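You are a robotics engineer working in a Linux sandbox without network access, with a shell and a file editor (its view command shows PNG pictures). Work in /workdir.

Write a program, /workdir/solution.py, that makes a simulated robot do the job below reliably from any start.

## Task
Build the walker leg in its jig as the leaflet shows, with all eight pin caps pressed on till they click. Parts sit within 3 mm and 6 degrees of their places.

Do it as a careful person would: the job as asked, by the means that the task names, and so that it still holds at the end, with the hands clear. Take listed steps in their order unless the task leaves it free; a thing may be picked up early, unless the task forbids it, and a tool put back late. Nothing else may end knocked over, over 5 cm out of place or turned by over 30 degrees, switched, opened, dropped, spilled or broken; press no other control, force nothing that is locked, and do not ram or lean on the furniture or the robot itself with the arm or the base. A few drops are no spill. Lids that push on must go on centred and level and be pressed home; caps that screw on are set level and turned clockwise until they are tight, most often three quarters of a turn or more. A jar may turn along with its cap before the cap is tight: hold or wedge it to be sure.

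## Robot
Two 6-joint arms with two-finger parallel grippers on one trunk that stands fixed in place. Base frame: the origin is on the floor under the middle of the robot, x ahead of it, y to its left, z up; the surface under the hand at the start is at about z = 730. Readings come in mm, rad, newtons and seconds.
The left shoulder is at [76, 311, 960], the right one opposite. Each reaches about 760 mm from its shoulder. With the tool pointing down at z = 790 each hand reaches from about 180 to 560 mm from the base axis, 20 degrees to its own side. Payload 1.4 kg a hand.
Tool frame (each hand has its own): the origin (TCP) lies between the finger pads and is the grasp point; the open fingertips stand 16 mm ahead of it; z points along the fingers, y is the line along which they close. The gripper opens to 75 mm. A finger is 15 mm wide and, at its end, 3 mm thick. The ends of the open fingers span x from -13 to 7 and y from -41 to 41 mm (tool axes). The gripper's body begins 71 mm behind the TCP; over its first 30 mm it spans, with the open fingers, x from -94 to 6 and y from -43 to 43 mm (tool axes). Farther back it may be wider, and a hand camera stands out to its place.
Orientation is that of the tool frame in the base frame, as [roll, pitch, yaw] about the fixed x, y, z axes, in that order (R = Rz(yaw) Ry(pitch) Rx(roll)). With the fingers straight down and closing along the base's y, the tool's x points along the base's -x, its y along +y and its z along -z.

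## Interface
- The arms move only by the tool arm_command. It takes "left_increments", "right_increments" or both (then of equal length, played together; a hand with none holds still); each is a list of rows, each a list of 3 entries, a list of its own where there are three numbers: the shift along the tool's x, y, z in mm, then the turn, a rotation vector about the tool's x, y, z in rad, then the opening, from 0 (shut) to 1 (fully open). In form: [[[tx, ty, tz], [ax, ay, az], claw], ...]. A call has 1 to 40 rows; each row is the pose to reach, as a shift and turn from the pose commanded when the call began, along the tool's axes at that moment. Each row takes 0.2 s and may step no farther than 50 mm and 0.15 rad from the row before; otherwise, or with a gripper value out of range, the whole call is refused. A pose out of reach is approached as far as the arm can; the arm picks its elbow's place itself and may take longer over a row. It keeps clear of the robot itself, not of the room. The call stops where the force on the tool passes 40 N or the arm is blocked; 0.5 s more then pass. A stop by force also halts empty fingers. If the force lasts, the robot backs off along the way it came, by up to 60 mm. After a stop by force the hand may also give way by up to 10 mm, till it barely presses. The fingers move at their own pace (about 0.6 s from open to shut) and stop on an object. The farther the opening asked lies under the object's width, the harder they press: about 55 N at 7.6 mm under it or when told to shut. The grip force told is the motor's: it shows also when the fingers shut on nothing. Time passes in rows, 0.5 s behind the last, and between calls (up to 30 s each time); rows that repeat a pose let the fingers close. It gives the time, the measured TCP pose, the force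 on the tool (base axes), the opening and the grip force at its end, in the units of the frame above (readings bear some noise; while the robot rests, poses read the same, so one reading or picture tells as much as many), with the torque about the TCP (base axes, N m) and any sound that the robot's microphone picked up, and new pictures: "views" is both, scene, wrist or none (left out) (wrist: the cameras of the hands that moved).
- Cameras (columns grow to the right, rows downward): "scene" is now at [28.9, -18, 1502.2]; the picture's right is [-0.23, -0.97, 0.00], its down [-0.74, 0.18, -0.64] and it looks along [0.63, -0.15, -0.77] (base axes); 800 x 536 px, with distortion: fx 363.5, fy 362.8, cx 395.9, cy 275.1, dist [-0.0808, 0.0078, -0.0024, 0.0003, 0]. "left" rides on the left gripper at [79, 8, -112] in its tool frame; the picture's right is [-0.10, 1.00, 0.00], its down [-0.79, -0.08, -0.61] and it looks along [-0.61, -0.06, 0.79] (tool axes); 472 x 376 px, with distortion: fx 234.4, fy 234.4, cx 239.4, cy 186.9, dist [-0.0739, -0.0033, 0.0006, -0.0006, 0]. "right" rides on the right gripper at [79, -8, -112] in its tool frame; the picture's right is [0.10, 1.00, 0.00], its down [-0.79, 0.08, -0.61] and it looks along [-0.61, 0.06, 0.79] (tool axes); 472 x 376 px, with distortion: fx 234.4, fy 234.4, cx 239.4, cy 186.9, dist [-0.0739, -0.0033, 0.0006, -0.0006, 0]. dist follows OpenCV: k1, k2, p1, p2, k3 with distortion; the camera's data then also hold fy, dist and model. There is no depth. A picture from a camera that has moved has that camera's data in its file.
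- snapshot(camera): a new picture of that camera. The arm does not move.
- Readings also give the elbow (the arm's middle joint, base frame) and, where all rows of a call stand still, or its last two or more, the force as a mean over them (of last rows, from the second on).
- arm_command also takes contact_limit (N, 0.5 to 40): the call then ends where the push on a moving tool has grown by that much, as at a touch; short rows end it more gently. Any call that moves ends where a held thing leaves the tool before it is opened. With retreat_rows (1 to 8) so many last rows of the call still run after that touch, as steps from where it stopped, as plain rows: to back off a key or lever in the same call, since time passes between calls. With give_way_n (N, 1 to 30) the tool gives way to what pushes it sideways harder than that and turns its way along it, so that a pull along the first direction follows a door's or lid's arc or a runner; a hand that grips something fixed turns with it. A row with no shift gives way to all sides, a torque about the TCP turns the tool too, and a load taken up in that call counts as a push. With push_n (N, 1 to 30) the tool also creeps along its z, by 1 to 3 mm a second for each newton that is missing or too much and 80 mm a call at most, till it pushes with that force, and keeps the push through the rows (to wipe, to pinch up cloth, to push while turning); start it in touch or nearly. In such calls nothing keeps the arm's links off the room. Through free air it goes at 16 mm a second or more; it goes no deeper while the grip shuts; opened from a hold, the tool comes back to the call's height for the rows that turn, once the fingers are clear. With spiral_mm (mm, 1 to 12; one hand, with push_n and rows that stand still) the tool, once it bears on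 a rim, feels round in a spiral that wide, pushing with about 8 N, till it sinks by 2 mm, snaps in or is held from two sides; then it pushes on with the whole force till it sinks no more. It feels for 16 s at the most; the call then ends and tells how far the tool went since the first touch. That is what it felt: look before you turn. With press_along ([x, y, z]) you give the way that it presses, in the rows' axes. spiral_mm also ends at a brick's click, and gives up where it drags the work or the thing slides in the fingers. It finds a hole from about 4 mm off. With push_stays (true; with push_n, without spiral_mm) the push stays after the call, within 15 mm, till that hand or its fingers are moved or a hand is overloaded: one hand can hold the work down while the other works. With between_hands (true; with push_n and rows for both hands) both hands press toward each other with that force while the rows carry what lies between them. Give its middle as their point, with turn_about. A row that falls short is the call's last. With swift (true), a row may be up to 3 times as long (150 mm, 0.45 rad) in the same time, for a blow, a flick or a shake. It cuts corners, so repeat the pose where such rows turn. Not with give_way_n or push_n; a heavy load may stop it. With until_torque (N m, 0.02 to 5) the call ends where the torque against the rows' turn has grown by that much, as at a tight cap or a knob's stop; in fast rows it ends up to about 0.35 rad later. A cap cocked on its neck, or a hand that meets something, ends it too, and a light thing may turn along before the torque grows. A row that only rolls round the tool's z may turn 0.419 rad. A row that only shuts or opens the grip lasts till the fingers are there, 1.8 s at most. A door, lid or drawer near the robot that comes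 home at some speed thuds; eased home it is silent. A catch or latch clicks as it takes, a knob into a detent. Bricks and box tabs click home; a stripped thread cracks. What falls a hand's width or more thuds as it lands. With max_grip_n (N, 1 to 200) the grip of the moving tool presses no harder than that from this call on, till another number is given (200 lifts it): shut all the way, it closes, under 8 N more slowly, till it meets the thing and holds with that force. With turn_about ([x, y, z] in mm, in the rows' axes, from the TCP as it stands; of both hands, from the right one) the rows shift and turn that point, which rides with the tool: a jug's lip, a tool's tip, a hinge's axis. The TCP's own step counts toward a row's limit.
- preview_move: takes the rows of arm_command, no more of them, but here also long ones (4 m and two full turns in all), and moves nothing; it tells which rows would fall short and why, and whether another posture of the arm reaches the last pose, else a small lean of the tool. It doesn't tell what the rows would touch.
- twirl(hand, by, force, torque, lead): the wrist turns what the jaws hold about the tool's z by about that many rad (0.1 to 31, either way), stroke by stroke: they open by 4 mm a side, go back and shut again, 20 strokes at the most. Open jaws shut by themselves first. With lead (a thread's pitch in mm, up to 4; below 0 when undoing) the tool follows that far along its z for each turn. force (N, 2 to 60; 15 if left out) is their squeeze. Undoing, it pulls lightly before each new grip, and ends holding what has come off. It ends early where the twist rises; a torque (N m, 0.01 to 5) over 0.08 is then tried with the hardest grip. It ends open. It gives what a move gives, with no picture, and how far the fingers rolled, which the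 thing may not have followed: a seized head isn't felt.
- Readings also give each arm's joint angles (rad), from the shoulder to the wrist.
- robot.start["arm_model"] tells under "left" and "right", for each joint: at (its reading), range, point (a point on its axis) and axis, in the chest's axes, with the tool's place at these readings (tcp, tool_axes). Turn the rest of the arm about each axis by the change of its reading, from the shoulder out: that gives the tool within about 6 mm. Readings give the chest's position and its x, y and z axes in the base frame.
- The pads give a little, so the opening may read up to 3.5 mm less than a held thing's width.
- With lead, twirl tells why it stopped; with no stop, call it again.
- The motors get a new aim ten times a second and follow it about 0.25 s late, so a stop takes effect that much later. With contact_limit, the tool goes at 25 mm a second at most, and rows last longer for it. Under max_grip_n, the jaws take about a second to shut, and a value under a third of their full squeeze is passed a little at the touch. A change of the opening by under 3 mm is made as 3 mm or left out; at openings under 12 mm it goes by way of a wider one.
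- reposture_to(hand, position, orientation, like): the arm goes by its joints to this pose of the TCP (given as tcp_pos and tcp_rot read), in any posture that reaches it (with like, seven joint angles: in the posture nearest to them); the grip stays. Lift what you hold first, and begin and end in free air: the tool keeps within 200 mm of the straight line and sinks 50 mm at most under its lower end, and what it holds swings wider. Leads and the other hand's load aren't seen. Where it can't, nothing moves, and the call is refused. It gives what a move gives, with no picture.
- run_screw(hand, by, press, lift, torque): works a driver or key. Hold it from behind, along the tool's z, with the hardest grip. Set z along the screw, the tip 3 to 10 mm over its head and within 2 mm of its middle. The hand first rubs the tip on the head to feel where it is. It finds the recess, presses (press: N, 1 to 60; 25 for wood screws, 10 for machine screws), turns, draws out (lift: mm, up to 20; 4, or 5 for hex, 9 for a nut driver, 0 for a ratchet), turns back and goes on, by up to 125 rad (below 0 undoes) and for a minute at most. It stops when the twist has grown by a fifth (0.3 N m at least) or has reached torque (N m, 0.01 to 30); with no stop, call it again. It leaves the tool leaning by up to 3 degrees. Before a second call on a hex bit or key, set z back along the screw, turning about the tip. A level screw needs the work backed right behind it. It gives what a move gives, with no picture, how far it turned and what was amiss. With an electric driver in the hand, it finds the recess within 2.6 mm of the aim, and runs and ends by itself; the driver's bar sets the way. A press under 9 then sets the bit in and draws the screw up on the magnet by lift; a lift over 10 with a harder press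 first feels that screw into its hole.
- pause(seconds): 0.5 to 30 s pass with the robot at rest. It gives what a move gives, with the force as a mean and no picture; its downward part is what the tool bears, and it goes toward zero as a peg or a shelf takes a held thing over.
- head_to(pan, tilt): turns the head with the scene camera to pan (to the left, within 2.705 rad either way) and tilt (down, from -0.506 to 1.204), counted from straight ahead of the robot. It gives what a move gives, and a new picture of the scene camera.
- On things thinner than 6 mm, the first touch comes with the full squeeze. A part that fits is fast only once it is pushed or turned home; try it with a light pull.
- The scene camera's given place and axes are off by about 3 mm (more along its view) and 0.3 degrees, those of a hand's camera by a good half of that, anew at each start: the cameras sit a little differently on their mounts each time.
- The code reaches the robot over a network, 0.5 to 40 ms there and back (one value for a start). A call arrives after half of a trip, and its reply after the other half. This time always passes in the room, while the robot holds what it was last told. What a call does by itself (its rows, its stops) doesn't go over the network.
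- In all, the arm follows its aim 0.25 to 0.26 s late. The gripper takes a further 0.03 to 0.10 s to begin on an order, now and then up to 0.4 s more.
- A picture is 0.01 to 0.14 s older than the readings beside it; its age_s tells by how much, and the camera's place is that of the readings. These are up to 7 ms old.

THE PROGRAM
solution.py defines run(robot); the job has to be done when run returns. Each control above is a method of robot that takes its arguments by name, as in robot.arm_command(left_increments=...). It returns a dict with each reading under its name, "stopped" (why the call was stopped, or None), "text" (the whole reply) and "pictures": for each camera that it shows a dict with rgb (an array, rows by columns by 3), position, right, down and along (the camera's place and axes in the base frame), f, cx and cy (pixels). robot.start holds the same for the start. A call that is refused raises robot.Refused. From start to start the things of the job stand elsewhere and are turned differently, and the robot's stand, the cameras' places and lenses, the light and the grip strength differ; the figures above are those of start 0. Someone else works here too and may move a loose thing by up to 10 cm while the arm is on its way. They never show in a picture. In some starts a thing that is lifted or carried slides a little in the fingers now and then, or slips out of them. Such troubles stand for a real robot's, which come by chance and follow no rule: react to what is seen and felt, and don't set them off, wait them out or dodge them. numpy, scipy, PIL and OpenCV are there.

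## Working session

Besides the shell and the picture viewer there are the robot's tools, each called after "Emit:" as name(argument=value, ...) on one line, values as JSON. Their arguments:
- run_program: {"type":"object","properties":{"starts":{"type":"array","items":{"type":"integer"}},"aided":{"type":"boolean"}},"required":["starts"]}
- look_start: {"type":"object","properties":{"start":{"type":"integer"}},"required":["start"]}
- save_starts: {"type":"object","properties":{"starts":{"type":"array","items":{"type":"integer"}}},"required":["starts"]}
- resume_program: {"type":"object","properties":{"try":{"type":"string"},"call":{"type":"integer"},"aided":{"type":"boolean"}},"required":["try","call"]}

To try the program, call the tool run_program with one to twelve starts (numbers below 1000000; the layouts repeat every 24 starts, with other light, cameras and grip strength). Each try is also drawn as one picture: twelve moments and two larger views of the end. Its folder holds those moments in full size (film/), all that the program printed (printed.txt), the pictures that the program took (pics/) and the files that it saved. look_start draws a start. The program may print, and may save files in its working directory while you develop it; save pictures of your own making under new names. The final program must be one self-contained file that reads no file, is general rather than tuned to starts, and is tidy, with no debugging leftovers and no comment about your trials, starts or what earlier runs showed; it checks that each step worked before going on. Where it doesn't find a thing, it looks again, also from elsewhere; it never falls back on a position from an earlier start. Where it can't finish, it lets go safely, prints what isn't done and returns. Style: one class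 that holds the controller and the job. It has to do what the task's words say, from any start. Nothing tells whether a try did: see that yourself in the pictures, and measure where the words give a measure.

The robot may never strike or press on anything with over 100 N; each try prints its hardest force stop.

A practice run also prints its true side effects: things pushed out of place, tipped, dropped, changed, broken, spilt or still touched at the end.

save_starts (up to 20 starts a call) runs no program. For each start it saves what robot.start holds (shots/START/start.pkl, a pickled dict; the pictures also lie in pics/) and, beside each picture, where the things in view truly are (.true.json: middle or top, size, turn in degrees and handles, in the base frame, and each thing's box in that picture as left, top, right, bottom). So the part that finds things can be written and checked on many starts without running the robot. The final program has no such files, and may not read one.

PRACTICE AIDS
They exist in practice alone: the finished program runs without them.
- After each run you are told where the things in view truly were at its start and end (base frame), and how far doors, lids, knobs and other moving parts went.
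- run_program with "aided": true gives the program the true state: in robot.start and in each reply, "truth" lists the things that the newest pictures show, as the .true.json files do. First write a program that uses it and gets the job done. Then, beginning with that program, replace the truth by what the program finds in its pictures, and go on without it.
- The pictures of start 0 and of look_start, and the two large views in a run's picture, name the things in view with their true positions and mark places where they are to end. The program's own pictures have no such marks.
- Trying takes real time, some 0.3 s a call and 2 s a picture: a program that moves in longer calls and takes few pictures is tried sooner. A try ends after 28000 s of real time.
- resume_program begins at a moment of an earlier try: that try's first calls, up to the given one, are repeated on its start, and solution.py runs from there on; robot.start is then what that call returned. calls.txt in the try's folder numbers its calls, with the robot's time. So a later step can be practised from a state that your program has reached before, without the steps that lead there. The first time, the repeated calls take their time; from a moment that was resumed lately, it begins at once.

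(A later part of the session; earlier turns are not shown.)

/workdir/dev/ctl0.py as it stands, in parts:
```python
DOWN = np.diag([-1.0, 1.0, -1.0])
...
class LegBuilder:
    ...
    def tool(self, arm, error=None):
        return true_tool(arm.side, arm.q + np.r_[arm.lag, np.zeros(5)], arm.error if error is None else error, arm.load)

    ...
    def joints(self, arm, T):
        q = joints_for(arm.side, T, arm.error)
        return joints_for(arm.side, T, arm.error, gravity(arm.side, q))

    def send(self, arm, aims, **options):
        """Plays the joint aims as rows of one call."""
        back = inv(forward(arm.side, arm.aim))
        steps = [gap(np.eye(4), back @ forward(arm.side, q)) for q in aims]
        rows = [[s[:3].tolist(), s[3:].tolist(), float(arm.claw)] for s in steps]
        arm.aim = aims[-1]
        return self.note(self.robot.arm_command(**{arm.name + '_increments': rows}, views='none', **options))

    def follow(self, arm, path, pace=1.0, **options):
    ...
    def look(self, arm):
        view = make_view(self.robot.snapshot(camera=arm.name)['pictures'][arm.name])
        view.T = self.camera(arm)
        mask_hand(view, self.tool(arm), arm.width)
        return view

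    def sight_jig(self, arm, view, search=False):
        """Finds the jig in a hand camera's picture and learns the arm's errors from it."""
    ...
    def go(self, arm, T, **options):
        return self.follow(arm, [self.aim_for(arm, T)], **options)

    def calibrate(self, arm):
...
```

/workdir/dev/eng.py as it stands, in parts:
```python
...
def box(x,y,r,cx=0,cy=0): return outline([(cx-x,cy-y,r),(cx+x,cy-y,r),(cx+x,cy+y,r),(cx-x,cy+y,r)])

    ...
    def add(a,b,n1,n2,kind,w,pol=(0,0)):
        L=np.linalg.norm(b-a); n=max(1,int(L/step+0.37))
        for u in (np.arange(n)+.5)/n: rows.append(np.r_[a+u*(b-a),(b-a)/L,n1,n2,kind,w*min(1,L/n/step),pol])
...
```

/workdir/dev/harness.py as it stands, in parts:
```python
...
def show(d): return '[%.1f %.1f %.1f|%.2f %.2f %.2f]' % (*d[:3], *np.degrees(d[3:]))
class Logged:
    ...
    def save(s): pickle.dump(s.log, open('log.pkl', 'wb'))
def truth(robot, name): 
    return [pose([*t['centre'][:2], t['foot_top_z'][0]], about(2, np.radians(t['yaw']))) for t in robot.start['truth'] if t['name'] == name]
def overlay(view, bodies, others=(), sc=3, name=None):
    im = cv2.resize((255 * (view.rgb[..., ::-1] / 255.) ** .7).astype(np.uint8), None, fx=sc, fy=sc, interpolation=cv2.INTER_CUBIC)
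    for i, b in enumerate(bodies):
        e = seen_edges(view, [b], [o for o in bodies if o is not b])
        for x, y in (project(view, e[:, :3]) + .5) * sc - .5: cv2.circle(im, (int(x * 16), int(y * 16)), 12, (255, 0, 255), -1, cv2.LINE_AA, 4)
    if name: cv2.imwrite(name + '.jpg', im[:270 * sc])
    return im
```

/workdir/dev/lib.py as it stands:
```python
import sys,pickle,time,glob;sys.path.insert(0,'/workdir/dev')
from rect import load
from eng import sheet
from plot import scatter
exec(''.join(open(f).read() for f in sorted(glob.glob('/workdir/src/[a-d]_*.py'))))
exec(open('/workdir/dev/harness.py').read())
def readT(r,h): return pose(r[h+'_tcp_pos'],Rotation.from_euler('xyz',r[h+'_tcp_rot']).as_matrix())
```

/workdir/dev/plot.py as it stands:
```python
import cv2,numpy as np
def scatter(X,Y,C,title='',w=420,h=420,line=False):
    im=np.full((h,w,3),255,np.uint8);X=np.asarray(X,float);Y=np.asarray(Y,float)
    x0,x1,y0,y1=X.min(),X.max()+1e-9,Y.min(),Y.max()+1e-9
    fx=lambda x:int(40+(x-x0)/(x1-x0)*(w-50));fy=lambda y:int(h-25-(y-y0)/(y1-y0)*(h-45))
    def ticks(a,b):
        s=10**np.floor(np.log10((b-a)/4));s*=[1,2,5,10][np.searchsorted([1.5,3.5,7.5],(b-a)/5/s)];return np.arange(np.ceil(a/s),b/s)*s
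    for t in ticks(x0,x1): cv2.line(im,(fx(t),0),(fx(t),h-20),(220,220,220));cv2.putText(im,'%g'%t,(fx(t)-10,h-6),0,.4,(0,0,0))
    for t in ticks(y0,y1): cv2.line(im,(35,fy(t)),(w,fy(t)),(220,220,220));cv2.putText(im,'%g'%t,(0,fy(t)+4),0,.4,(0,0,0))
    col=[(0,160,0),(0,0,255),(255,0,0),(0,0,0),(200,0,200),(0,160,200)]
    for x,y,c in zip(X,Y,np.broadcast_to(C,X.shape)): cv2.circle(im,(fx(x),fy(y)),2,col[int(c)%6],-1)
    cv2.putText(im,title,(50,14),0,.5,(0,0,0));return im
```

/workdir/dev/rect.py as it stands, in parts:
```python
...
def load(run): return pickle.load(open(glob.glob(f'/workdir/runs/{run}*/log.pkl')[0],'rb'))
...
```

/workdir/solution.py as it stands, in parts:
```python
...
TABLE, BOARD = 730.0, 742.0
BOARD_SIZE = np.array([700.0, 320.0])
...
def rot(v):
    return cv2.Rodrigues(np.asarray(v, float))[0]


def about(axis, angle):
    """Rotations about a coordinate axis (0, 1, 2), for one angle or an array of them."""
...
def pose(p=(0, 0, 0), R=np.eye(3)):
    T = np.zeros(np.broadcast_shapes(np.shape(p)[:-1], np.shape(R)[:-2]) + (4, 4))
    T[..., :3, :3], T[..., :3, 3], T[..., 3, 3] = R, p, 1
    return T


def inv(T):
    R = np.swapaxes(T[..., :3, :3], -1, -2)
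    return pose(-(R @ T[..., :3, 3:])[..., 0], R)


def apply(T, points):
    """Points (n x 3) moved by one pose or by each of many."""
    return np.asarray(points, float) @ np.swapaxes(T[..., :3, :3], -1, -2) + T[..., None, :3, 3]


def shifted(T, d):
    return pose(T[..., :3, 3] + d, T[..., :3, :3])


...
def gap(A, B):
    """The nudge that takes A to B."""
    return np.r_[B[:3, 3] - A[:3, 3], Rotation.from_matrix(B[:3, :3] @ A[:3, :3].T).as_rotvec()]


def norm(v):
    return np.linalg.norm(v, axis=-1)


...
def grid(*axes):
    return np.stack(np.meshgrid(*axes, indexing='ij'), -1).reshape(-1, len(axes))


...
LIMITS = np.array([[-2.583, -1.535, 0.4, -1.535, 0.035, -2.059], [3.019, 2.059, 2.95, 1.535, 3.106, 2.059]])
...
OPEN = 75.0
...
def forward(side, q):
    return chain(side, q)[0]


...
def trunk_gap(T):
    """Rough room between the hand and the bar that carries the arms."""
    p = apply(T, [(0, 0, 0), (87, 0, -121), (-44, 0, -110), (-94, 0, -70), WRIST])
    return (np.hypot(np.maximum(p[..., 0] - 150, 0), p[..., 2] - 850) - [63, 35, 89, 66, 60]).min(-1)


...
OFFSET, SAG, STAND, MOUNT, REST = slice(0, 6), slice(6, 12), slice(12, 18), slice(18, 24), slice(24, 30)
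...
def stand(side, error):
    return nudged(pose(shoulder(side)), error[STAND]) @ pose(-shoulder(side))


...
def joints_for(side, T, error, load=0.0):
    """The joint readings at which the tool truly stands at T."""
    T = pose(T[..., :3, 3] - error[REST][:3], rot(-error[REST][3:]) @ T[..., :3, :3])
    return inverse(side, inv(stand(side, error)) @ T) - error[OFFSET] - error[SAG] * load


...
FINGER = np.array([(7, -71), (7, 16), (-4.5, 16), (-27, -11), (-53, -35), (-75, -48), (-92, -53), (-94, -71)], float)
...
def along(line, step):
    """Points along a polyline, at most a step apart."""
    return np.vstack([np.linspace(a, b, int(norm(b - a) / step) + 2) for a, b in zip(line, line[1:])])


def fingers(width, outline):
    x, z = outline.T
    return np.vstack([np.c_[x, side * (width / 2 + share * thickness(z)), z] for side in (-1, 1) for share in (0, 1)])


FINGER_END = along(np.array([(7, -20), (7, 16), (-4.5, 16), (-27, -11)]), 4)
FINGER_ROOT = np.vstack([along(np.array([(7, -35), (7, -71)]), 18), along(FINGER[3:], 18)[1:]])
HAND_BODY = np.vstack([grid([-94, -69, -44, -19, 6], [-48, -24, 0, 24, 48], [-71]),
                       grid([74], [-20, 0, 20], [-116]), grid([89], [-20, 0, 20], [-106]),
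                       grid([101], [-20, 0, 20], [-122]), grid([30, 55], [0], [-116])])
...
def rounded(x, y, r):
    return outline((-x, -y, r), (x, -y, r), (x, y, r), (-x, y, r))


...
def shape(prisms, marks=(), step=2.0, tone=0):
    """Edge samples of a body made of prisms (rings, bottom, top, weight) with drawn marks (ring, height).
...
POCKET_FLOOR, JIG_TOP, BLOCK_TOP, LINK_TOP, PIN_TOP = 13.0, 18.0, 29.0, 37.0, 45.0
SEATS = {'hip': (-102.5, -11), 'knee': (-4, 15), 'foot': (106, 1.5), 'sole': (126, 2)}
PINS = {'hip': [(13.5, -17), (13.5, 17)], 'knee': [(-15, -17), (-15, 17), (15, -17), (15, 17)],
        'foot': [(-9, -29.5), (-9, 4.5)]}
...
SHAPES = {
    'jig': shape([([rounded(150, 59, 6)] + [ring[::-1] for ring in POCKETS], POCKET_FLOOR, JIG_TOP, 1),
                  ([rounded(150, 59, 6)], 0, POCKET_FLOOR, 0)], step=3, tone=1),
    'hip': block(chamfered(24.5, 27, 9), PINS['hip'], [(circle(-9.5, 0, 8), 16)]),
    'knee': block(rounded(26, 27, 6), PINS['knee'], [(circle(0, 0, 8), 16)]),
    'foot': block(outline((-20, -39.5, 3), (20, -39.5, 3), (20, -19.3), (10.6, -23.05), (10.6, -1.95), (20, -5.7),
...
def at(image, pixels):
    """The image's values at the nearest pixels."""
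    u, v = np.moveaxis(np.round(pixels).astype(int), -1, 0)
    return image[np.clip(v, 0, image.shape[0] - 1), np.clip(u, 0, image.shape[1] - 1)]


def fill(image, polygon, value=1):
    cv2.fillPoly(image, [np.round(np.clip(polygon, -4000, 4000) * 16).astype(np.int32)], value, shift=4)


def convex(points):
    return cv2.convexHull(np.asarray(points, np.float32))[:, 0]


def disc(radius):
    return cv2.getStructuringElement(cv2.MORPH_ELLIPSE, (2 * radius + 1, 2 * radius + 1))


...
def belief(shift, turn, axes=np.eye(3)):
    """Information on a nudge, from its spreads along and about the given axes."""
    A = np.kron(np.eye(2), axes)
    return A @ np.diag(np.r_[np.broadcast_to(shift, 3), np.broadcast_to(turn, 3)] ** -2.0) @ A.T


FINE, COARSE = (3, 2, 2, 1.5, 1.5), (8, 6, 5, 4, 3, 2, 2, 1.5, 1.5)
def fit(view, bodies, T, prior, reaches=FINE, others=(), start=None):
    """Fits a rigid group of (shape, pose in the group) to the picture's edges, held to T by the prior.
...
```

```bash
cd /workdir
cat > src/d_plan.py <<'E'


# ---------------------------------------------------------------- how the parts can be held and laid down

PAD = np.array([1.0, 0.0, 11.0])


def inside(body, points, margin):
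    """Which points (any array of them, in the body's frame) lie over the margin deep in the body."""
    hit = np.zeros(points.shape[:-1], bool)
    for A, _, bottom, top in body.walls:
        plan = np.zeros((480, 480), np.uint8)
        fill(plan, A * 4 + 240)
        plan = cv2.erode(plan, disc(round(4 * margin)))
        hit |= (at(plan, points[..., :2] * 4 + 240) > 0) & (points[..., 2] > bottom + margin) & (points[..., 2] < top - margin)
    return hit


def pinches(body, axis, low, high, centre, penalty=0.0):
    """Tool poses in a part's frame that close along an axis on the box from low to high, with a cost for each."""
    low, high, a = np.array(low, float), np.array(high, float), np.eye(3)[axis]
    width = (high - low) @ a
    low, high = low + a * width / 2, high - a * width / 2
    middle, half = (low + high) / 2, (high - low) / 2
    face = middle + grid(*[np.linspace(-h, h, int(min(2 * h, 40)) + 1) for h in half])
    spots = middle + grid(*[np.linspace(-h, h, 2 * int(h / 1.5) + 1) if h < 9.5 else np.linspace(-h, h, 7) * min(0.9, 18 / h) for h in half])
    base = np.c_[np.cross(a, np.roll(a, 1)), a, np.roll(a, 1)]
    R = np.vstack([about(axis, np.arange(48) * np.pi / 24) @ base @ about(2, flip) for flip in (0, np.pi)])
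    G = pose(spots[:, None] - R @ PAD, R).reshape(-1, 4, 4)
    p = apply(inv(G), face)
    touch = (p[..., 2] < 16) & (p[..., 2] > -12) & (p[..., 0] < 7) & (p[..., 0] > -4.5 - 0.85 * (16 - p[..., 2]))
    area = touch.mean(1) * np.prod(np.delete(high - low, axis))
    lever = touch @ face / np.maximum(touch.sum(1), 1)[:, None] - centre
    ample = min(150, 0.75 * np.prod(np.delete(high - low, axis)))
    cost = penalty + 4 * np.maximum(1 - area / ample, 0) ** 2 + (norm(lever - np.outer(lever @ a, a)) / 16) ** 2
    keep = area > 0.25 * ample
    keep[keep] = ~inside(body, apply(G[keep], fingers(width + 1, along(FINGER[:5], 3))), 0.25).any(1)
    return G[keep], np.full(keep.sum(), width), cost[keep]


def resting(body, R):
    """The pose of a body turned by R with its lowest point on the ground and its middle over the origin."""
    p = body.hull @ R.T
    return pose(-np.r_[(p.min(0) + p.max(0))[:2] / 2, p[:, 2].min()], R)


def kind_of(name, centre, boxes, symmetries=(np.eye(3),), lays=(np.eye(3),), sides=(), topples=()):
    """All that is known of a kind of part.

    boxes: where it can be pinched; lays: the attitudes it may be put down in; sides: others that it may be found in;
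    topples: further leans from which it falls into the first of these.
    """
    body, centre = SHAPES[name], np.array(centre, float)
    grasps, widths, costs = (np.concatenate(a) for a in zip(*[pinches(body, *box[:3], centre, *box[3:]) for box in boxes]))
    leans = [(np.eye(3), 0.0)] + [(R, 3.0) for R in topples]
    return Record(name=name, body=body, centre=centre, grasps=grasps, widths=widths, costs=costs,
                  radius=norm(body.hull[:, :2]).max(), rests=[resting(body, R) for R in (*lays, *sides)],
                  symmetries=np.array([pose(centre, R) @ pose(-centre) for R in symmetries]),
                  lays=[(resting(body, lean @ R), resting(body, R), cost) for R in lays for lean, cost in leans])


def catalogue():
    quarter, half, upright = np.pi / 2, np.pi, np.eye(3)
    ends = [about(0, half)] + [about(axis, a) for axis in (0, 1) for a in (-quarter, quarter)]
    tips = [about(axis, a) for axis in (0, 1) for a in (-0.25, 0.25)]
    kinds = [
        kind_of('hip', (0.5, 0, 8), [(0, (-24.5, -17, 0), (24.5, 17, 16)), (1, (-15, -27, 0), (24, 27, 16))], sides=ends, topples=tips),
        kind_of('knee', (0, 0, 8), [(0, (-26, -20, 0), (26, 20, 16)), (1, (-20, -27, 0), (20, 27, 16))],
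                (upright, about(2, half)), sides=ends, topples=tips),
        kind_of('foot', (0, -8, 8), [(0, (-20, -36, 0), (20, -20, 16), 0.3), (0, (-20, -5, 0), (20, 11, 16)),
                                     (1, (-17, -39.5, 0), (1, 14.5, 16))], sides=ends, topples=tips),
        kind_of('sole', (3, -3, 8), [(0, (-9, -22, 0), (9, -4, 16)), (0, (0.4, -2, 0), (9, 24, 16), 0.5),
                                     (1, (-9, -23, 0), (-2, -3, 16), 2), (2, (0.4, -20, 0), (9, 14, 16), 1)],
                lays=(upright, about(1, quarter)), sides=(about(0, half), about(1, -quarter)), topples=tips[2:]),
        kind_of('cap', (0, 0, 6), [(1, (-3, -7, 0), (3, 7, 12)), (2, (-5, -5, 0), (5, 5, 12), 2)], about(2, np.arange(24) * half / 12),
                lays=(upright, about(1, quarter)), sides=(about(1, half),), topples=[about(1, a) for a in (-0.3, 0.3)])]
    for name in ('thigh', 'shin'):
        kinds.append(kind_of(name, (0, 0, 4), [(1, (-34, -7, 0), (34, 7, 8)), (2, (-30, -7, 0), (30, 7, 8), 1)],
                             [upright] + [about(axis, half) for axis in range(3)], lays=(upright, about(0, half)),
                             sides=(about(0, quarter),), topples=[about(0, a) for a in (-0.85, 0.85)] + tips[2:]))
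    return {kind.name: kind for kind in kinds}


# ---------------------------------------------------------------- room for the hand

def relief_pixels(points):
    return points[..., :2] + [0, 750]


def relief_of(patches):
    """Maps of the height of what stands on the table, from (outline, height) patches: a sharp one and a blunt one."""
    heights = np.full((1500, 950), TABLE, np.float32)
    for ring, height in sorted(patches, key=lambda patch: patch[1]):
        fill(heights, relief_pixels(ring), float(height))
    return Record(sharp=cv2.dilate(heights, disc(1)), blunt=cv2.dilate(heights, np.ones((19, 19), np.uint8)))


def patches_of(body, T):
    if T[2, 2] > 0.995:
        return [(p, p[:, 2].max()) for p in (apply(T, c[len(c) // 2:]) for c in body.corners)]
    return [(convex(p[:, :2]), p[:, 2].max()) for p in (apply(T, c) for c in body.corners)]


def headroom(heights, points):
    ground = at(heights, relief_pixels(points)) if np.ndim(heights) else heights
    return (points[..., 2] - ground).min(-1)


def hand_room(relief, T, width):
    """Height of the fingertips, and of the rest of the hand, over what lies below them."""
    def spread(outline):
        sides = np.repeat([-0.5, 0.5], 2 * len(outline))[:, None]
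        return apply(T, fingers(0, outline)) + sides * (np.asarray(width)[..., None] * T[..., :3, 1])[..., None, :]
    return (headroom(relief.sharp, spread(FINGER_END)),
            np.minimum(headroom(relief.blunt, spread(FINGER_ROOT)), headroom(relief.blunt, apply(T, HAND_BODY))))


FLAT = Record(sharp=0.0, blunt=0.0)


def room_cost(relief, T, width, play):
    """Cost of the closeness of a hand to the things around while it opens from a width by so much."""
    tips, body = np.minimum(hand_room(relief, T, width), hand_room(relief, T, np.minimum(width + play, OPEN)))
    cost = (np.maximum(2.5 - tips, 0) / 1.5) ** 2 + (np.maximum(14 - body, 0) / 7) ** 2
    return np.where((tips > 0.5) & (body > 3.5), cost, np.inf)


def reach_margin(q):
    return np.minimum(q - LIMITS[0], LIMITS[1] - q).min(-1)


def posture_cost(side, error, T, rise, care=1.0):
    """Cost of the postures that tool poses call for, there and so much higher; infinite where there is none."""
    cost = np.full(T.shape[:-2], np.inf)
    down = T[..., 2, 2] < -0.5
    T = T[down]
    q, above = joints_for(side, T, error, TYPICAL_LOAD), joints_for(side, shifted(T, rise * Z), error, TYPICAL_LOAD)
    margin, trunk = np.minimum(reach_margin(q), reach_margin(above) + 0.02), trunk_gap(T)
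    price = (care * (2.5 * np.arccos(np.minimum(-T[:, 2, 2], 1)) ** 2 + (np.maximum(0.95 - q[:, 2], 0) / 0.4) ** 2)
             + (np.maximum(0.2 - margin, 0) / 0.12) ** 2 + (np.maximum(35 - trunk, 0) / 20) ** 2 + (np.maximum(q[:, 2] - 2.55, 0) / 0.2) ** 2)
    cost[down] = np.where((margin > 0.035) & (trunk > -5), price, np.inf)
    return cost


TYPICAL_LOAD = np.array([0, 1.05, 0.45, 0.03, 0, 0])
E
cat > dev/plan0.py <<'E'

    # ------------------------------------------------------------ planning

    def relief(self, without=None):
        board = apply(self.board, np.c_[rounded(*BOARD_SIZE / 2, 1), np.zeros(24)])
        back = board[:, 0].max() + 105
        patches = [(board, BOARD), (np.array([(back, -750), (950, -750), (950, 750), (back, 750)]), BOARD + 230)]
        patches += [patch for body, T in self.built for patch in patches_of(body, self.jig @ T)]
        patches += [(thing.ring, thing.top) for thing in self.loose if thing is not without]
        return relief_of(patches)

    def grasp_costs(self, arm, relief, places, grasps, widths, rise, play, care=1.0):
        """For each grasp, its least cost over the places that the part may have, and the tool's pose for that."""
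        T = places[:, None] @ grasps
        cost = posture_cost(arm.side, arm.error, T, rise, care)
        cost[T[..., 2, 3] - 16 * np.abs(T[..., 2, 2]) < TABLE] = np.inf
        k = np.nonzero(np.isfinite(cost))
        cost[k] += room_cost(relief, T[k], widths[k[1]], play)
        best, each = cost.argmin(0), np.arange(len(grasps))
        return cost[best, each], T[best, each]

    def goal_costs(self, arm, relief, kind, grasps, widths):
        places = np.concatenate([self.jig @ seat @ kind.symmetries for seat in self.open_seats(kind.name)])
        return self.grasp_costs(arm, relief, shifted(places, (6 if kind.name == 'sole' else 0) * Z), grasps, widths, 35, 7, 1.5)

    def spots(self, relief, kind):
        """Poses on the board, in several turns, round which there is room for a part."""
        flat = np.uint8(np.abs(relief.sharp - BOARD) < 0.5)
        room = cv2.distanceTransform(flat, cv2.DIST_L2, 3)
        p = grid(np.arange(260, 620, 20), np.arange(-340, 341, 20), [BOARD])
        room = at(room, relief_pixels(p))
        p = p[room > min(kind.radius + (35 if kind.name == 'cap' else 14), room.max() - 4)]
        return pose(p[::len(p) // 30 + 1, None], about(2, np.arange(24) * np.pi / 12)).reshape(-1, 4, 4)

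    def route(self, kind, holds, relief):
        """Chooses among the holds (arm, grasps, widths, costs) and says where the part goes next.

        Gives the arm, the number of the grasp, the part's next place and whether that is its seat.
        """
        best = Record(cost=np.inf)
        for arm, grasps, widths, costs in holds:
            cost, T = self.goal_costs(arm, relief, kind, grasps, widths)
            i = (cost + costs).argmin()
            if cost[i] + costs[i] < best.cost:
                best = Record(cost=cost[i] + costs[i], arm=arm, index=i, place=T[i] @ inv(grasps[i]), seat=True)
        if best.cost < REGRASP_COST + min(hold[3].min() for hold in holds):
            return best
        spots = self.spots(relief, kind)
        finals = [(arm, kind.costs + self.goal_costs(arm, relief, kind, kind.grasps, kind.widths)[0]) for arm in self.arms]

        def at_spots(arm, attitude, grasps, widths, costs, play):
            """The cheapest grasp at each spot, and its cost."""
            costs = costs + room_cost(FLAT, attitude @ grasps, widths, play)
            few = cheapest_of_each_turn(grasps, costs)
            if not len(few):
                return np.zeros(len(spots), int), np.full(len(spots), np.inf)
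            cost = posture_cost(arm.side, arm.error, spots[:, None] @ (attitude @ grasps[few]), 45) + costs[few]
            return few[cost.argmin(1)], cost.min(1)

        onward = {}
        for release, rest, penalty in kind.lays:
            key = rest.tobytes()
            if key not in onward:
                ahead = np.min([at_spots(arm, rest @ S, kind.grasps, kind.widths, costs, 18)[1]
                                for arm, costs in finals for S in kind.symmetries[:1 if kind.name == 'cap' else None]], 0)
                onward[key] = np.minimum(ahead, 30 + 10 * (rest[2, 2] == 0) + norm(spots[:, :2, 3] - [380, 0]) / 50)
            for arm, grasps, widths, costs in holds:
                raised = shifted(release, 1.5 * Z)
                index, cost = at_spots(arm, raised, grasps, widths, costs, 7)
                cost += onward[key] + penalty + REGRASP_COST
                for j in np.argsort(cost)[:40]:
                    if cost[j] >= best.cost:
                        break
                    if np.isfinite(room_cost(relief, spots[j] @ raised @ grasps[index[j]], widths[index[j]], 7)):
                        best = Record(cost=cost[j], arm=arm, index=index[j], place=spots[j] @ raised, seat=False)
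        return best if best.cost < np.inf else None

    def plan_pick(self, thing, arms):
        kind, relief, holds, tools = thing.kind, self.relief(thing), [], {}
        for arm in arms:
            cost, T = self.grasp_costs(arm, relief, thing.T @ kind.symmetries, kind.grasps, kind.widths, 40, 14)
            k = np.flatnonzero(np.isfinite(cost))
            if len(k):
                holds.append((arm, kind.grasps[k], kind.widths[k], cost[k] + kind.costs[k] + 0.7 * (arm is not self.busy)))
                tools[arm.name] = T[k], kind.widths[k], kind.grasps[k]
        plan = self.route(kind, holds, relief) if holds else None
        if plan:
            plan.tool, plan.width, plan.grasp = (a[plan.index] for a in tools[plan.arm.name])
        return plan

    def open_seats(self, name):
        return [seat.T for seat in self.seats if seat.name == name and not seat.filled]
E
cat >> src/d_plan.py <<'E'
REGRASP_COST = 6.0


def cheapest_of_each_turn(grasps, costs):
    order = np.argsort(costs)[:np.isfinite(costs).sum()]
    return order[np.sort(np.unique(np.round(grasps[order, :3, 1:3].reshape(-1, 6), 3) + 0.0, axis=0, return_index=True)[1])][:40]


def seats_of_leg():
    """Each part's seat in the jig's frame, in the leaflet's order."""
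    seats = [(name, pose((*SEATS[name], POCKET_FLOOR))) for name in ('hip', 'knee', 'foot', 'sole')]
    pins = np.vstack([np.add(PINS[name], SEATS[name]) for name in ('hip', 'knee', 'foot')])
    for name, i in (('thigh', 0), ('thigh', 1), ('shin', 4), ('shin', 5)):
        dx, dy = pins[i + 2] - pins[i]
        seats.append((name, pose((*(pins[i] + pins[i + 2]) / 2, BLOCK_TOP), about(2, np.arctan2(dy, dx)))))
    seats += [('cap', pose((*pin, LINK_TOP))) for pin in pins]
    return [Record(name=name, T=T, filled=False) for name, T in seats]
E
cat > dev/t_plan.py <<'E'
exec(open('/workdir/dev/lib.py').read())
import json
s=open('dev/ctl0.py').read()+open('dev/plan0.py').read();exec(s)
t=time.time();K=catalogue();print(time.time()-t,{k:len(v.grasps) for k,v in K.items()})
NAME={'hip block':'hip','knee block':'knee','foot block':'foot','foot sole':'sole','thigh link':'thigh','shin link':'shin','pin cap':'cap'}
def layout(s):
    T={}
    for c in('scene','left','right'):
        for t in json.load(open(f'shots/{s}/pics/000_{c}.true.json'))['things']: T[(t['name'],tuple(t['centre']))]=t
    return list(T.values())
def guess(t,board):
    k=K[NAME[t['name']]];c=np.array(t['centre']);R=about(2,np.radians(t['yaw']));tl=np.radians(t['tilt'])
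    if t['tilt']>80:
        R=R@(about(0,tl) if k.name in('thigh','shin') else about(1,np.pi/2)) if k.name!='sole' else about(2,np.radians(t['yaw']))@about(1,np.pi/2)
    elif t['tilt']>2:
        p=apply(inv(board),[c])[0];d=np.abs(p[:2])-BOARD_SIZE/2;i=d.argmax();out=board[:3,i]*np.sign(p[i])
        if k.name in('thigh','shin'): out=R[:,0]*np.sign(R[:,0]@out)
        R=rot(np.cross(Z,out)*tl)@R
    mid=(k.body.hull.min(0)+k.body.hull.max(0))/2;mid[2]=t['size'][2]/2
    T=pose(c-R@mid,R);low=apply(T,k.body.hull)[:,2].min()
    on=(np.abs(apply(inv(board),[c])[0,:2])<BOARD_SIZE/2).all()
    return k,shifted(T,Z*(((BOARD if on else TABLE) if not 2<t['tilt']<80 else TABLE)-low))
if __name__=='__main__':
  for s in map(int,sys.argv[1:]):
    st=pickle.load(open(f'shots/{s}/start.pkl','rb'));b=LegBuilder(Record(start=st));L=layout(s)
    j=[t for t in L if t['name']=='leg jig'][0];b.jig=pose([*j['centre'][:2],BOARD],about(2,np.radians(j['yaw'])))
    bb=[t for t in L if 'board' in t['name']]
    b.board=pose([*bb[0]['centre'][:2],BOARD],about(2,np.radians(bb[0]['yaw']))) if bb else b.jig@pose([-2,38,0])
    b.built=[(SHAPES['jig'],np.eye(4))];b.seats=seats_of_leg();b.loose=[];b.busy=None
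    for t in L:
        if t['name'] in NAME:
            k,T=guess(t,b.board);p=apply(T,k.body.hull);b.loose.append(Record(kind=k,T=T,ring=convex(p[:,:2]),top=p[:,2].max()))
    out=[];t0=time.time()
    for seat in b.seats:
        c=[t for t in b.loose if t.kind.name==seat.name]
        if not c: continue
        th=c[0];p=b.plan_pick(th,b.arms)
        if p is None: out.append(f'{seat.name}{th.T[:2,3].round()}:NONE')
        else: out.append(f"{seat.name[0]}{p.arm.name[0].upper()}{'' if p.seat else '*'}{p.cost:.0f}/{np.degrees(np.arccos(min(1,-p.tool[2,2]))):.0f}")
        b.loose=[t for t in b.loose if t is not th];seat.filled=True;b.built.append((SHAPES[seat.name],seat.T))
    print(s,'%.0fs'%(time.time()-t0),' '.join(out),flush=True)
E
python3 dev/t_plan.py 0 1 2
```

```text
2.673218011856079 {'hip': 14779, 'knee': 14779, 'foot': 29489, 'sole': 23208, 'cap': 9024, 'thigh': 9408, 'shin': 9408}
0 8s hL1/0 kL6/29 fL*11/45 sL*14/52 tL2/0 tL2/8 sL3/15 sR3/15 cR1/0 cR1/0 cL1/0 cR1/0 cR1/8 cL2/23 cR1/0
1 6s hL1/0 kL3/22 fL3/23 sR*12/30 tL2/8 tL2/0 sL2/8 sR2/0 cL2/22 cR2/8 cR1/15 cR1/0 cR1/0 cR1/15
2 8s hL*16/44 kL5/38 fR2/25 sR*12/30 tL3/8 tL3/15 sL6/23 sR8/38 cR1/0 cR1/0 cR1/0 cR1/0 cR1/0 cR1/0 cR1/0
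```

```bash
cd /workdir; (python3 dev/t_plan.py `seq 3 12` > /tmp/a.txt &  python3 dev/t_plan.py `seq 13 23` > /tmp/b.txt; wait); cat /tmp/a.txt /tmp/b.txt | cut -c1-170
```

```text
3.6580517292022705 {'hip': 14779, 'knee': 14779, 'foot': 29489, 'sole': 23208, 'cap': 9024, 'thigh': 9408, 'shin': 9408}
3 11s hip[532. 105.]:NONE kL6/38 fR8/32 sR*11/22 tL2/8 tL2/8 sL2/8 sR3/15 cR1/0 cR1/0 cR1/0 cR1/0 cR1/0 cR1/0 cR1/0
4 7s hL1/9 kL2/15 fR4/30 sR6/0 tL2/0 tL2/8 sL4/23 sR2/0 cR2/8 cR1/0 cR1/0 cR1/0 cR2/15 cR1/0 cR1/0
5 9s hL1/0 kL2/15 fR4/30 sR3/0 tL2/0 tL1/4 sR2/8 sR2/8 cR1/0 cR1/0 cR1/0 cap[ 270. -386.]:NONE cR1/0 cR1/0 cR1/0
6 9s hL1/12 kL2/15 fL*19/44 sL*16/45 tL2/0 tL2/8 sR2/8 sR2/0 cR1/0 cL1/0 cR1/15 cR2/23 cR1/0 cR1/0 cR1/8
7 9s hL1/15 kL1/14 fL3/23 sL*43/15 tL2/8 tR2/8 sR2/31 sR2/8 cR1/0 cR1/0 cR1/0 cR1/0 cR1/0 cR1/0 cR2/22
8 10s hL1/0 kL1/9 fL1/0 sL*11/7 tL2/8 tL3/15 sL2/8 sR2/8 cL1/0 cR1/0 cR1/0 cR1/0 cR1/15 cR1/15 cR1/0
9 9s hR3/22 kL4/25 fR3/15 sR*42/15 tL2/0 tL2/8 sR2/8 sR3/15 cR1/0 cR1/0 cR1/0 cR1/0 cR1/0 cR1/0 cR1/0
10 7s hL1/0 kL3/22 fR5/30 sR3/0 tL2/8 tL3/15 sL4/24 sR2/8 cR1/0 cR1/0 cR1/0 cR1/0 cR1/0 cR1/0 cR1/15
11 8s hL1/9 kL2/15 fR*11/38 sR*13/22 tL2/0 tL2/8 sL3/15 sR1/13 cR2/22 cR1/0 cR1/0 cR8/38 cR1/0 cR1/0 cR1/0
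12 10s hL1/8 kL3/22 fL4/30 sR*11/30 tL2/8 tL2/0 sL*14/0 sR2/0 cR1/0 cR1/0 cR1/0 cL1/0 cR1/0 cR1/0 cR1/0
3.788085460662842 {'hip': 14779, 'knee': 14779, 'foot': 29489, 'sole': 23208, 'cap': 9024, 'thigh': 9408, 'shin': 9408}
13 8s hL*8/27 kL4/30 fR1/0 sR*12/38 tL2/8 tL2/0 sL2/8 sR3/8 cR1/0 cR1/0 cR3/30 cR1/0 cR2/15 cR1/0 cR1/0
14 8s hL2/15 knee[474. -45.]:NONE foot[479.  60.]:NONE sR*15/45 tL2/0 tL*16/48 sL2/8 shin[604. -46.]:NONE cR1/0 cR1/0 cap[ 600. -176.]:NONE cR1/15 cap[ 603. -241.]:NONE c
15 9s hL2/14 kL7/45 fL*8/22 sR*12/37 tL2/0 tL2/0 sL3/8 sR2/8 cR1/8 cR1/0 cR1/0 cR1/8 cL1/8 cR1/0 cR1/0
16 9s hL1/0 kL1/13 fL2/8 sR3/0 thigh[257. 122.]:NONE tL2/8 sL1/8 sR2/8 cL1/0 cR1/0 cL1/0 cL6/30 cR1/0 cR1/0 cR1/0
17 6s hL*9/36 kL1/0 fL3/15 sL*13/30 tL1/13 tL2/8 sL2/8 sR6/30 cR1/0 cR6/38 cR1/0 cR1/0 cR2/22 cL2/22 cR2/8
18 9s hL3/16 kL2/15 fL4/30 sR*13/45 tR2/8 tL2/8 sL3/15 sR3/15 cR1/0 cR1/0 cR1/0 cR1/0 cR1/0 cR1/8 cR1/0
19 9s hL3/23 kR3/22 foot[645.  14.]:NONE sR*13/30 tL2/0 tL2/8 sL3/15 sR1/21 cL1/0 cR1/0 cR1/8 cR1/8 cR1/8 cR1/0 cR1/0
20 9s hL1/0 kL4/30 fL*19/43 sR*13/23 tL3/8 tL3/15 sR*14/8 sR2/8 cR1/0 cR1/0 cR1/0 cR2/23 cR1/15 cR1/0 cR1/0
21 8s hL3/23 kL3/22 fL3/23 sR*12/22 tL2/8 tL2/0 shin[312. 262.]:NONE shin[648. -78.]:NONE cR1/0 cR1/15 cR1/0 cR1/0 cR1/0 cR1/8 cR1/0
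22 4s hip[496. 227.]:NONE knee[516.  60.]:NONE foot[ 487. -100.]:NONE sR*19/52 tR2/8 tR2/8 sL2/0 sR5/15 cR1/0 cap[ 525. -360.]:NONE cap[ 478. -223.]:NONE cap[ 579. -201.]
23 10s hL1/8 kL4/20 fL2/15 sR6/0 tL2/8 tL*15/38 sL2/0 sR3/15 cR1/0 cL1/0 cR1/0 cR1/0 cR1/0 cR1/0 cR1/0
```

```bash
cd /workdir; cat > dev/act0.py <<'E'

    # ------------------------------------------------------------ moving

    def true_poses(self, arm, q):
        return stand(arm.side, arm.error) @ forward(arm.side, q + arm.error[OFFSET] + arm.error[SAG] * arm.load)

    def travel(self, arm, T, relief):
        """Goes up as far as need be, across and down to T."""
        end = self.joints(arm, T)
        q = np.linspace(arm.q, end, int(np.abs(end - arm.q).max() / 0.06) + 2)
        line, lift = self.true_poses(arm, q), np.zeros((len(q), 3))
        load = apply(arm.held.grip, arm.held.kind.body.hull) if arm.held else np.zeros((1, 3))
        for turn in range(4):
            poses = self.true_poses(arm, q)
            room = np.minimum(np.min(hand_room(relief, poses, arm.width), 0), headroom(relief.blunt, apply(poses, load)))
            trunk = trunk_gap(poses)
            if turn == 0:
                least = min(20, trunk[0], trunk[-1])
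            want = np.c_[np.maximum(least - trunk, 0), np.zeros(len(q)), np.clip(16 - room, 0, 120)]
            if want.max() < 2:
                break
            lift += cv2.dilate(want, np.ones((5, 1), np.uint8))
            q = np.clip(joints_for(arm.side, shifted(line, lift), arm.error, arm.load), LIMITS[0] + 0.03, LIMITS[1] - 0.03)
        return self.follow(arm, [*q, end])

    def settle(self, arm, T, across, height, tries=4):
        for _ in range(tries):
            self.go(arm, T, pace=0.5)
            e = gap(T, self.tool(arm))
            if norm(e[:2]) < across and abs(e[2]) < height:
                break
        print('   settle', _ + 1, show(e))
        return e

    def set_opening(self, arm, width, rows=3):
        arm.claw = float(np.clip(width / OPEN, 0, 1))
        return self.send(arm, [arm.aim] * rows)

    def press(self, arm, force, rows=5, **options):
        down = (-self.tool(arm)[2, :3]).tolist()
        return self.send(arm, [arm.aim] * rows, push_n=force, press_along=down, **options)

    def pick(self, thing, plan):
        arm, kind, relief = plan.arm, thing.kind, self.relief()
        arm.claw = 1.0
        inner = inv(thing.T) @ plan.tool
        self.travel(arm, shifted(plan.tool, 45 * Z), relief)
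        view = self.look(arm)
        body = [(kind.body, np.eye(4))]
        found = fit(view, body, thing.T, belief((6, 6, 1), (0.01, 0.01, 0.01 if kind.name == 'cap' else 0.1)), COARSE)
        print('  pre', kind.name, '%.2f' % found.score, show(gap(thing.T, found.T)))
        thing.T = found.T
        arm.claw = min(1, (plan.width + 20) / OPEN)
        self.settle(arm, thing.T @ inner, 2, 1)
        view = self.look(arm)
        found = fit(view, body, thing.T, belief((2, 2, 1), 0.01))
        print('  at', '%.2f' % found.score, show(gap(thing.T, found.T)), 'F', arm.force)
        overlay(view, [(kind.body, found.T)], name='o%d' % (len(self.robot.log) - 1))
        grip = inv(self.tool(arm)) @ found.T
        r = self.set_opening(arm, 0, 6)
        print('  closed', arm.width, r[arm.name + '_grasp_force'], arm.force)
        at_pads = apply(inv(inner), [(0, 0, 0)])[0]
        grip[1, 3] = at_pads[1]
        arm.held = Record(kind=kind, grip=grip, width=plan.width)
        self.loose = [t for t in self.loose if t is not thing]
        self.go(arm, shifted(self.tool(arm), 35 * Z))
        self.check_grip(arm, self.look(arm))

    def check_grip(self, arm, view):
        tool, held = self.tool(arm), arm.held
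        found = fit(view, [(held.kind.body, np.eye(4))], tool @ held.grip, belief((1, 2, 1), (0.01, 0.02, 0.02), tool[:3, :3]), (5, 4) + FINE)
        print('  held %.2f n %.0f' % (found.score, found.count), show(gap(held.grip, inv(tool) @ found.T)), arm.width)
        held.grip = inv(tool) @ found.T
        overlay(view, [(held.kind.body, found.T)] + [(b, self.jig @ T) for b, T in self.built], name='o%d' % (len(self.robot.log) - 1))

    def insert(self, arm, seat, place, entry, force=12, off=(0, 0, 0)):
        self.travel(arm, shifted(place, (entry + 22) * Z) @ inv(arm.held.grip), self.relief())
        for height in (12, 4):
            self.settle(arm, shifted(place, (entry + height) * Z + off) @ inv(arm.held.grip), 3 if height > 5 else 1, 3 if height > 5 else 2)
            view = self.look(arm)
            before = self.tool(arm)
            ok = self.sight_jig(arm, view)
            print('  jig', ok, '%.2f n %.0f' % (view.found.score, view.found.count), show(gap(before, self.tool(arm))))
            self.check_grip(arm, view)
            print('  off', show(gap(place, self.tool(arm) @ arm.held.grip)))
        r = self.press(arm, force, spiral_mm=3)
        print('  pressed', show(gap(place, self.tool(arm) @ arm.held.grip)), arm.force, r['stopped'], r['t'], [(k, v) for k, v in r.items() if k not in self.robot.start and k != 'truth'])
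        view = self.look(arm); self.sight_jig(arm, view); self.check_grip(arm, view)
        print('  off', show(gap(place, self.tool(arm) @ arm.held.grip)))
        kind, T = arm.held.kind, self.tool(arm) @ arm.held.grip
        self.set_opening(arm, arm.held.width + 8)
        arm.held = None
        print('  open', show(gap(place, self.tool(arm) @ inv(self.tool(arm)) @ T)), arm.force)
        self.go(arm, shifted(self.tool(arm), 45 * Z))
        self.set_opening(arm, OPEN)
        view = self.look(arm); self.sight_jig(arm, view)
        found = fit(view, [(kind.body, np.eye(4))], T, belief(3, 0.03), (5, 4) + FINE, [(b, self.jig @ T) for b, T in self.built])
        print('  RESULT %.2f' % found.score, show(gap(place, found.T)))
        overlay(view, [(kind.body, found.T)] + [(b, self.jig @ T) for b, T in self.built], name='o%d' % (len(self.robot.log) - 1))
        seat.filled = True
        self.built.append((kind.body, inv(self.jig) @ found.T))
E
cat > dev/x2.py <<'E'
NAME={'hip block':'hip','knee block':'knee','foot block':'foot','foot sole':'sole','thigh link':'thigh','shin link':'shin','pin cap':'cap'}
def run(robot):
    robot = Logged(robot); b = LegBuilder(robot); K = catalogue()
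    try:
        b.jig = truth(robot, 'leg jig')[0]; b.built = [(SHAPES['jig'], np.eye(4))]; b.board = b.jig @ pose([-2, 38, 0]); b.seats = seats_of_leg(); b.busy = None; b.loose = []
        for n, k in NAME.items():
            for T in truth(robot, n):
                p = apply(T, K[k].body.hull); b.loose.append(Record(kind=K[k], T=T, ring=convex(p[:, :2]), top=p[:, 2].max()))
        park = lambda a: b.travel(a, pose([250, 480 * a.side, 980], DOWN), b.relief())
        for a in b.arms: park(a)
        for a in b.arms[::-1]: b.calibrate(a); park(a)
        for seat in b.seats[:10]:
            plans = [(b.plan_pick(t, b.arms), t) for t in b.loose if t.kind.name == seat.name]
            plan, thing = min([p for p in plans if p[0]], key=lambda p: p[0].cost)
            print(len(robot.log), seat.name, plan.arm.name, plan.seat, plan.cost, 'lean', np.degrees(np.arccos(-plan.tool[2, 2])))
            if not plan.seat: continue
            if b.busy and b.busy is not plan.arm: park(b.busy)
            b.busy = plan.arm
            b.pick(thing, plan)
            seat = min([s for s in b.seats if s.name == seat.name and not s.filled], key=lambda s: norm((b.jig @ s.T)[:2, 3] - plan.place[:2, 3]))
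            place = shifted(plan.place, -6 * Z) if seat.name == 'sole' else plan.place
            b.insert(plan.arm, seat, place, {'sole': 16, 'thigh': 16, 'shin': 16, 'cap': 8}.get(seat.name, 5), 25 if seat.name == 'cap' else 10)
    except Exception: traceback.print_exc()
    robot.save()
E
cat src/[a-d]_*.py dev/ctl0.py dev/plan0.py dev/act0.py dev/harness.py dev/x2.py > solution.py
```

```text
(no output)
```

Emit:
run_program(starts=[5], aided=true)

```text
start 5: the program ran to its end; ended at 79 s after 47 calls; force stops 0; side effects: lg hip is still touched; picture: runs/011_start5/film.png
truly, at the start (base frame, mm): leg jig middle [392.0, -92.0, 751.0], turned -90.0 degrees; hip block middle [440.0, 119.0, 758.0], turned -95.0 degrees; knee block middle [553.0, 128.0, 758.0], turned 30.0 degrees; foot block middle [554.0, 10.0, 758.0], turned -122.0 degrees; foot sole middle [430.0, -372.0, 750.0], turned -149.0 degrees; thigh link middle [334.0, 241.0, 746.0], turned 174.0 degrees; thigh link middle [426.0, 277.0, 743.0], turned -72.0 degrees; shin link middle [272.0, 141.0, 746.0], turned -75.0 degrees; shin link middle [554.0, -339.0, 746.0], turned -70.0 degrees; pin cap middle [307.0, -230.0, 748.0], turned 67.0 degrees; pin cap middle [501.0, -148.0, 748.0], turned -22.0 degrees; pin cap middle [345.0, -399.0, 748.0], turned 25.0 degrees; pin cap middle [270.0, -386.0, 748.0], turned -164.0 degrees; pin cap middle [301.0, -201.0, 748.0], turned -7.0 degrees; pin cap middle [529.0, -415.0, 748.0], turned -111.0 degrees; pin cap middle [319.0, -338.0, 748.0], turned 178.0 degrees
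truly, at the end (base frame, mm): leg jig middle [392.0, -92.0, 751.0], turned -90.0 degrees; hip block middle [382.0, 12.0, 788.0], turned -90.0 degrees; knee block middle [553.0, 128.0, 758.0], turned 30.0 degrees; foot block middle [554.0, 10.0, 758.0], turned -122.0 degrees; foot sole middle [430.0, -372.0, 750.0], turned -149.0 degrees; thigh link middle [334.0, 241.0, 746.0], turned 174.0 degrees; thigh link middle [426.0, 277.0, 743.0], turned -72.0 degrees; shin link middle [272.0, 141.0, 746.0], turned -75.0 degrees; shin link middle [554.0, -339.0, 746.0], turned -70.0 degrees; pin cap middle [307.0, -230.0, 748.0], turned 67.0 degrees; pin cap middle [501.0, -148.0, 748.0], turned -22.0 degrees; pin cap middle [345.0, -399.0, 748.0], turned 25.0 degrees; pin cap middle [270.0, -386.0, 748.0], turned -164.0 degrees; pin cap middle [301.0, -201.0, 748.0], turned -7.0 degrees; pin cap middle [529.0, -415.0, 748.0], turned -111.0 degrees; pin cap middle [319.0, -338.0, 748.0], turned 178.0 degrees
cal 0 True score 0.63 n 607 chi 3.8 [0.3 13.1 4.3|3.22 -2.99 3.01]
cal -0.9 True score 0.74 n 679 chi 16.1 [-0.9 -5.6 -1.0|-0.24 0.28 -0.33]
cal -1.6 True score 0.70 n 443 chi 4.2 [-0.7 -0.4 -1.5|-0.32 0.04 -0.28]
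cal -0.7 True score 0.81 n 684 chi 4.9 [0.4 -0.2 1.3|0.07 -0.05 -0.26]
skip 0 [0.57 1.15 0.65 1.61 1.59 0.05]
cal 0.7 True score 0.70 n 400 chi 3.0 [0.0 -0.7 -0.9|-0.17 -0.03 -0.11]
cal 1.6 True score 0.66 n 428 chi 1.6 [0.1 0.2 0.8|0.06 -0.08 -0.07]
cal 0.9 True score 0.62 n 396 chi 8.0 [1.1 -0.2 0.1|0.05 -0.16 0.03]
[-0.35 -1.12  0.22 -3.4  -1.54 -2.9   0.    0.32  0.65  2.19  3.71  0.  ] [-12.8 1.0 0.2|-0.41 0.10 -0.11] [-2.9 2.0 0.9|-0.15 -0.23 -0.12]
cal 0 True score 0.47 n 564 chi 0.8 [1.0 -5.8 2.5|-0.13 -1.45 -2.43]
cal -0.9 True score 0.54 n 444 chi 6.3 [2.3 0.3 0.6|-0.38 -0.18 0.21]
cal -1.6 True score 0.46 n 517 chi 4.7 [-3.0 1.5 -1.4|0.11 0.04 -0.04]
cal -0.7 True score 0.66 n 438 chi 2.4 [0.8 0.4 1.0|-0.07 -0.29 0.05]
skip 0 [0.87 1.37 0.24 1.74 1.56 0.04]
skip 0.7 [1.1  0.87 1.2  0.87 2.16 0.97]
cal 1.6 True score 0.58 n 505 chi 3.8 [0.7 0.4 -0.8|0.06 0.16 0.12]
skip 0.9 [0.84 1.3  0.25 1.53 1.64 0.91]
[-0.45 -0.46  0.03 -1.11 -0.23 -2.82  0.    0.27  0.68  2.34  4.85  0.  ] [-6.3 -5.1 1.1|0.83 -0.30 0.08] [-0.7 -0.2 -0.8|-0.13 0.08 0.02]
32 hip left True 0.8717511444559003 lean 0.0
  pre hip 0.77 [-0.9 1.6 0.9|-0.28 -0.05 0.19]
   settle 4 [0.6 -0.2 1.0|-0.33 -0.06 0.02]
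  at 0.73 [-0.3 0.3 -0.0|0.09 0.11 -0.06] F [-4.8  2.2  1.1]
  closed 52.9 54.1 [-0.7  0.1  0.3]
  held 0.72 n 159 [0.1 -0.6 0.0|0.11 0.11 0.05] 52.9
   settle 4 [-0.4 2.6 0.3|0.33 0.12 0.25]
Traceback (most recent call last):
  File "solution.py", line 986, in run
    b.insert(plan.arm, seat, place, {'sole': 16, 'thigh': 16, 'shin': 16, 'cap': 8}.get(seat.name, 5), 25 if seat.name == 'cap' else 10)
    ~~~~~~~~^^^^^^^^^^^^^^^^^^^^^^^^^^^^^^^^^^^^^^^^^^^^^^^^^^^^^^^^^^^^^^^^^^^^^^^^^^^^^^^^^^^^^^^^^^^^^^^^^^^^^^^^^^^^^^^^^^^^^^^^^^^^
  File "solution.py", line 924, in insert
    ok = self.sight_jig(arm, view)
  File "solution.py", line 706, in sight_jig
    bodies, others = self.built, [(SHAPES[arm.held.kind], self.tool(arm) @ arm.held.grip)] if arm.held else []
                                   ~~~~~~^^^^^^^^^^^^^^^
TypeError: unhashable type: 'types.SimpleNamespace'
```

```bash
cd /workdir; sed -i 's/SHAPES\[arm.held.kind\]/arm.held.kind.body/' dev/ctl0.py; cat src/[a-d]_*.py dev/ctl0.py dev/plan0.py dev/act0.py dev/harness.py dev/x2.py > solution.py
```

```text
(no output)
```

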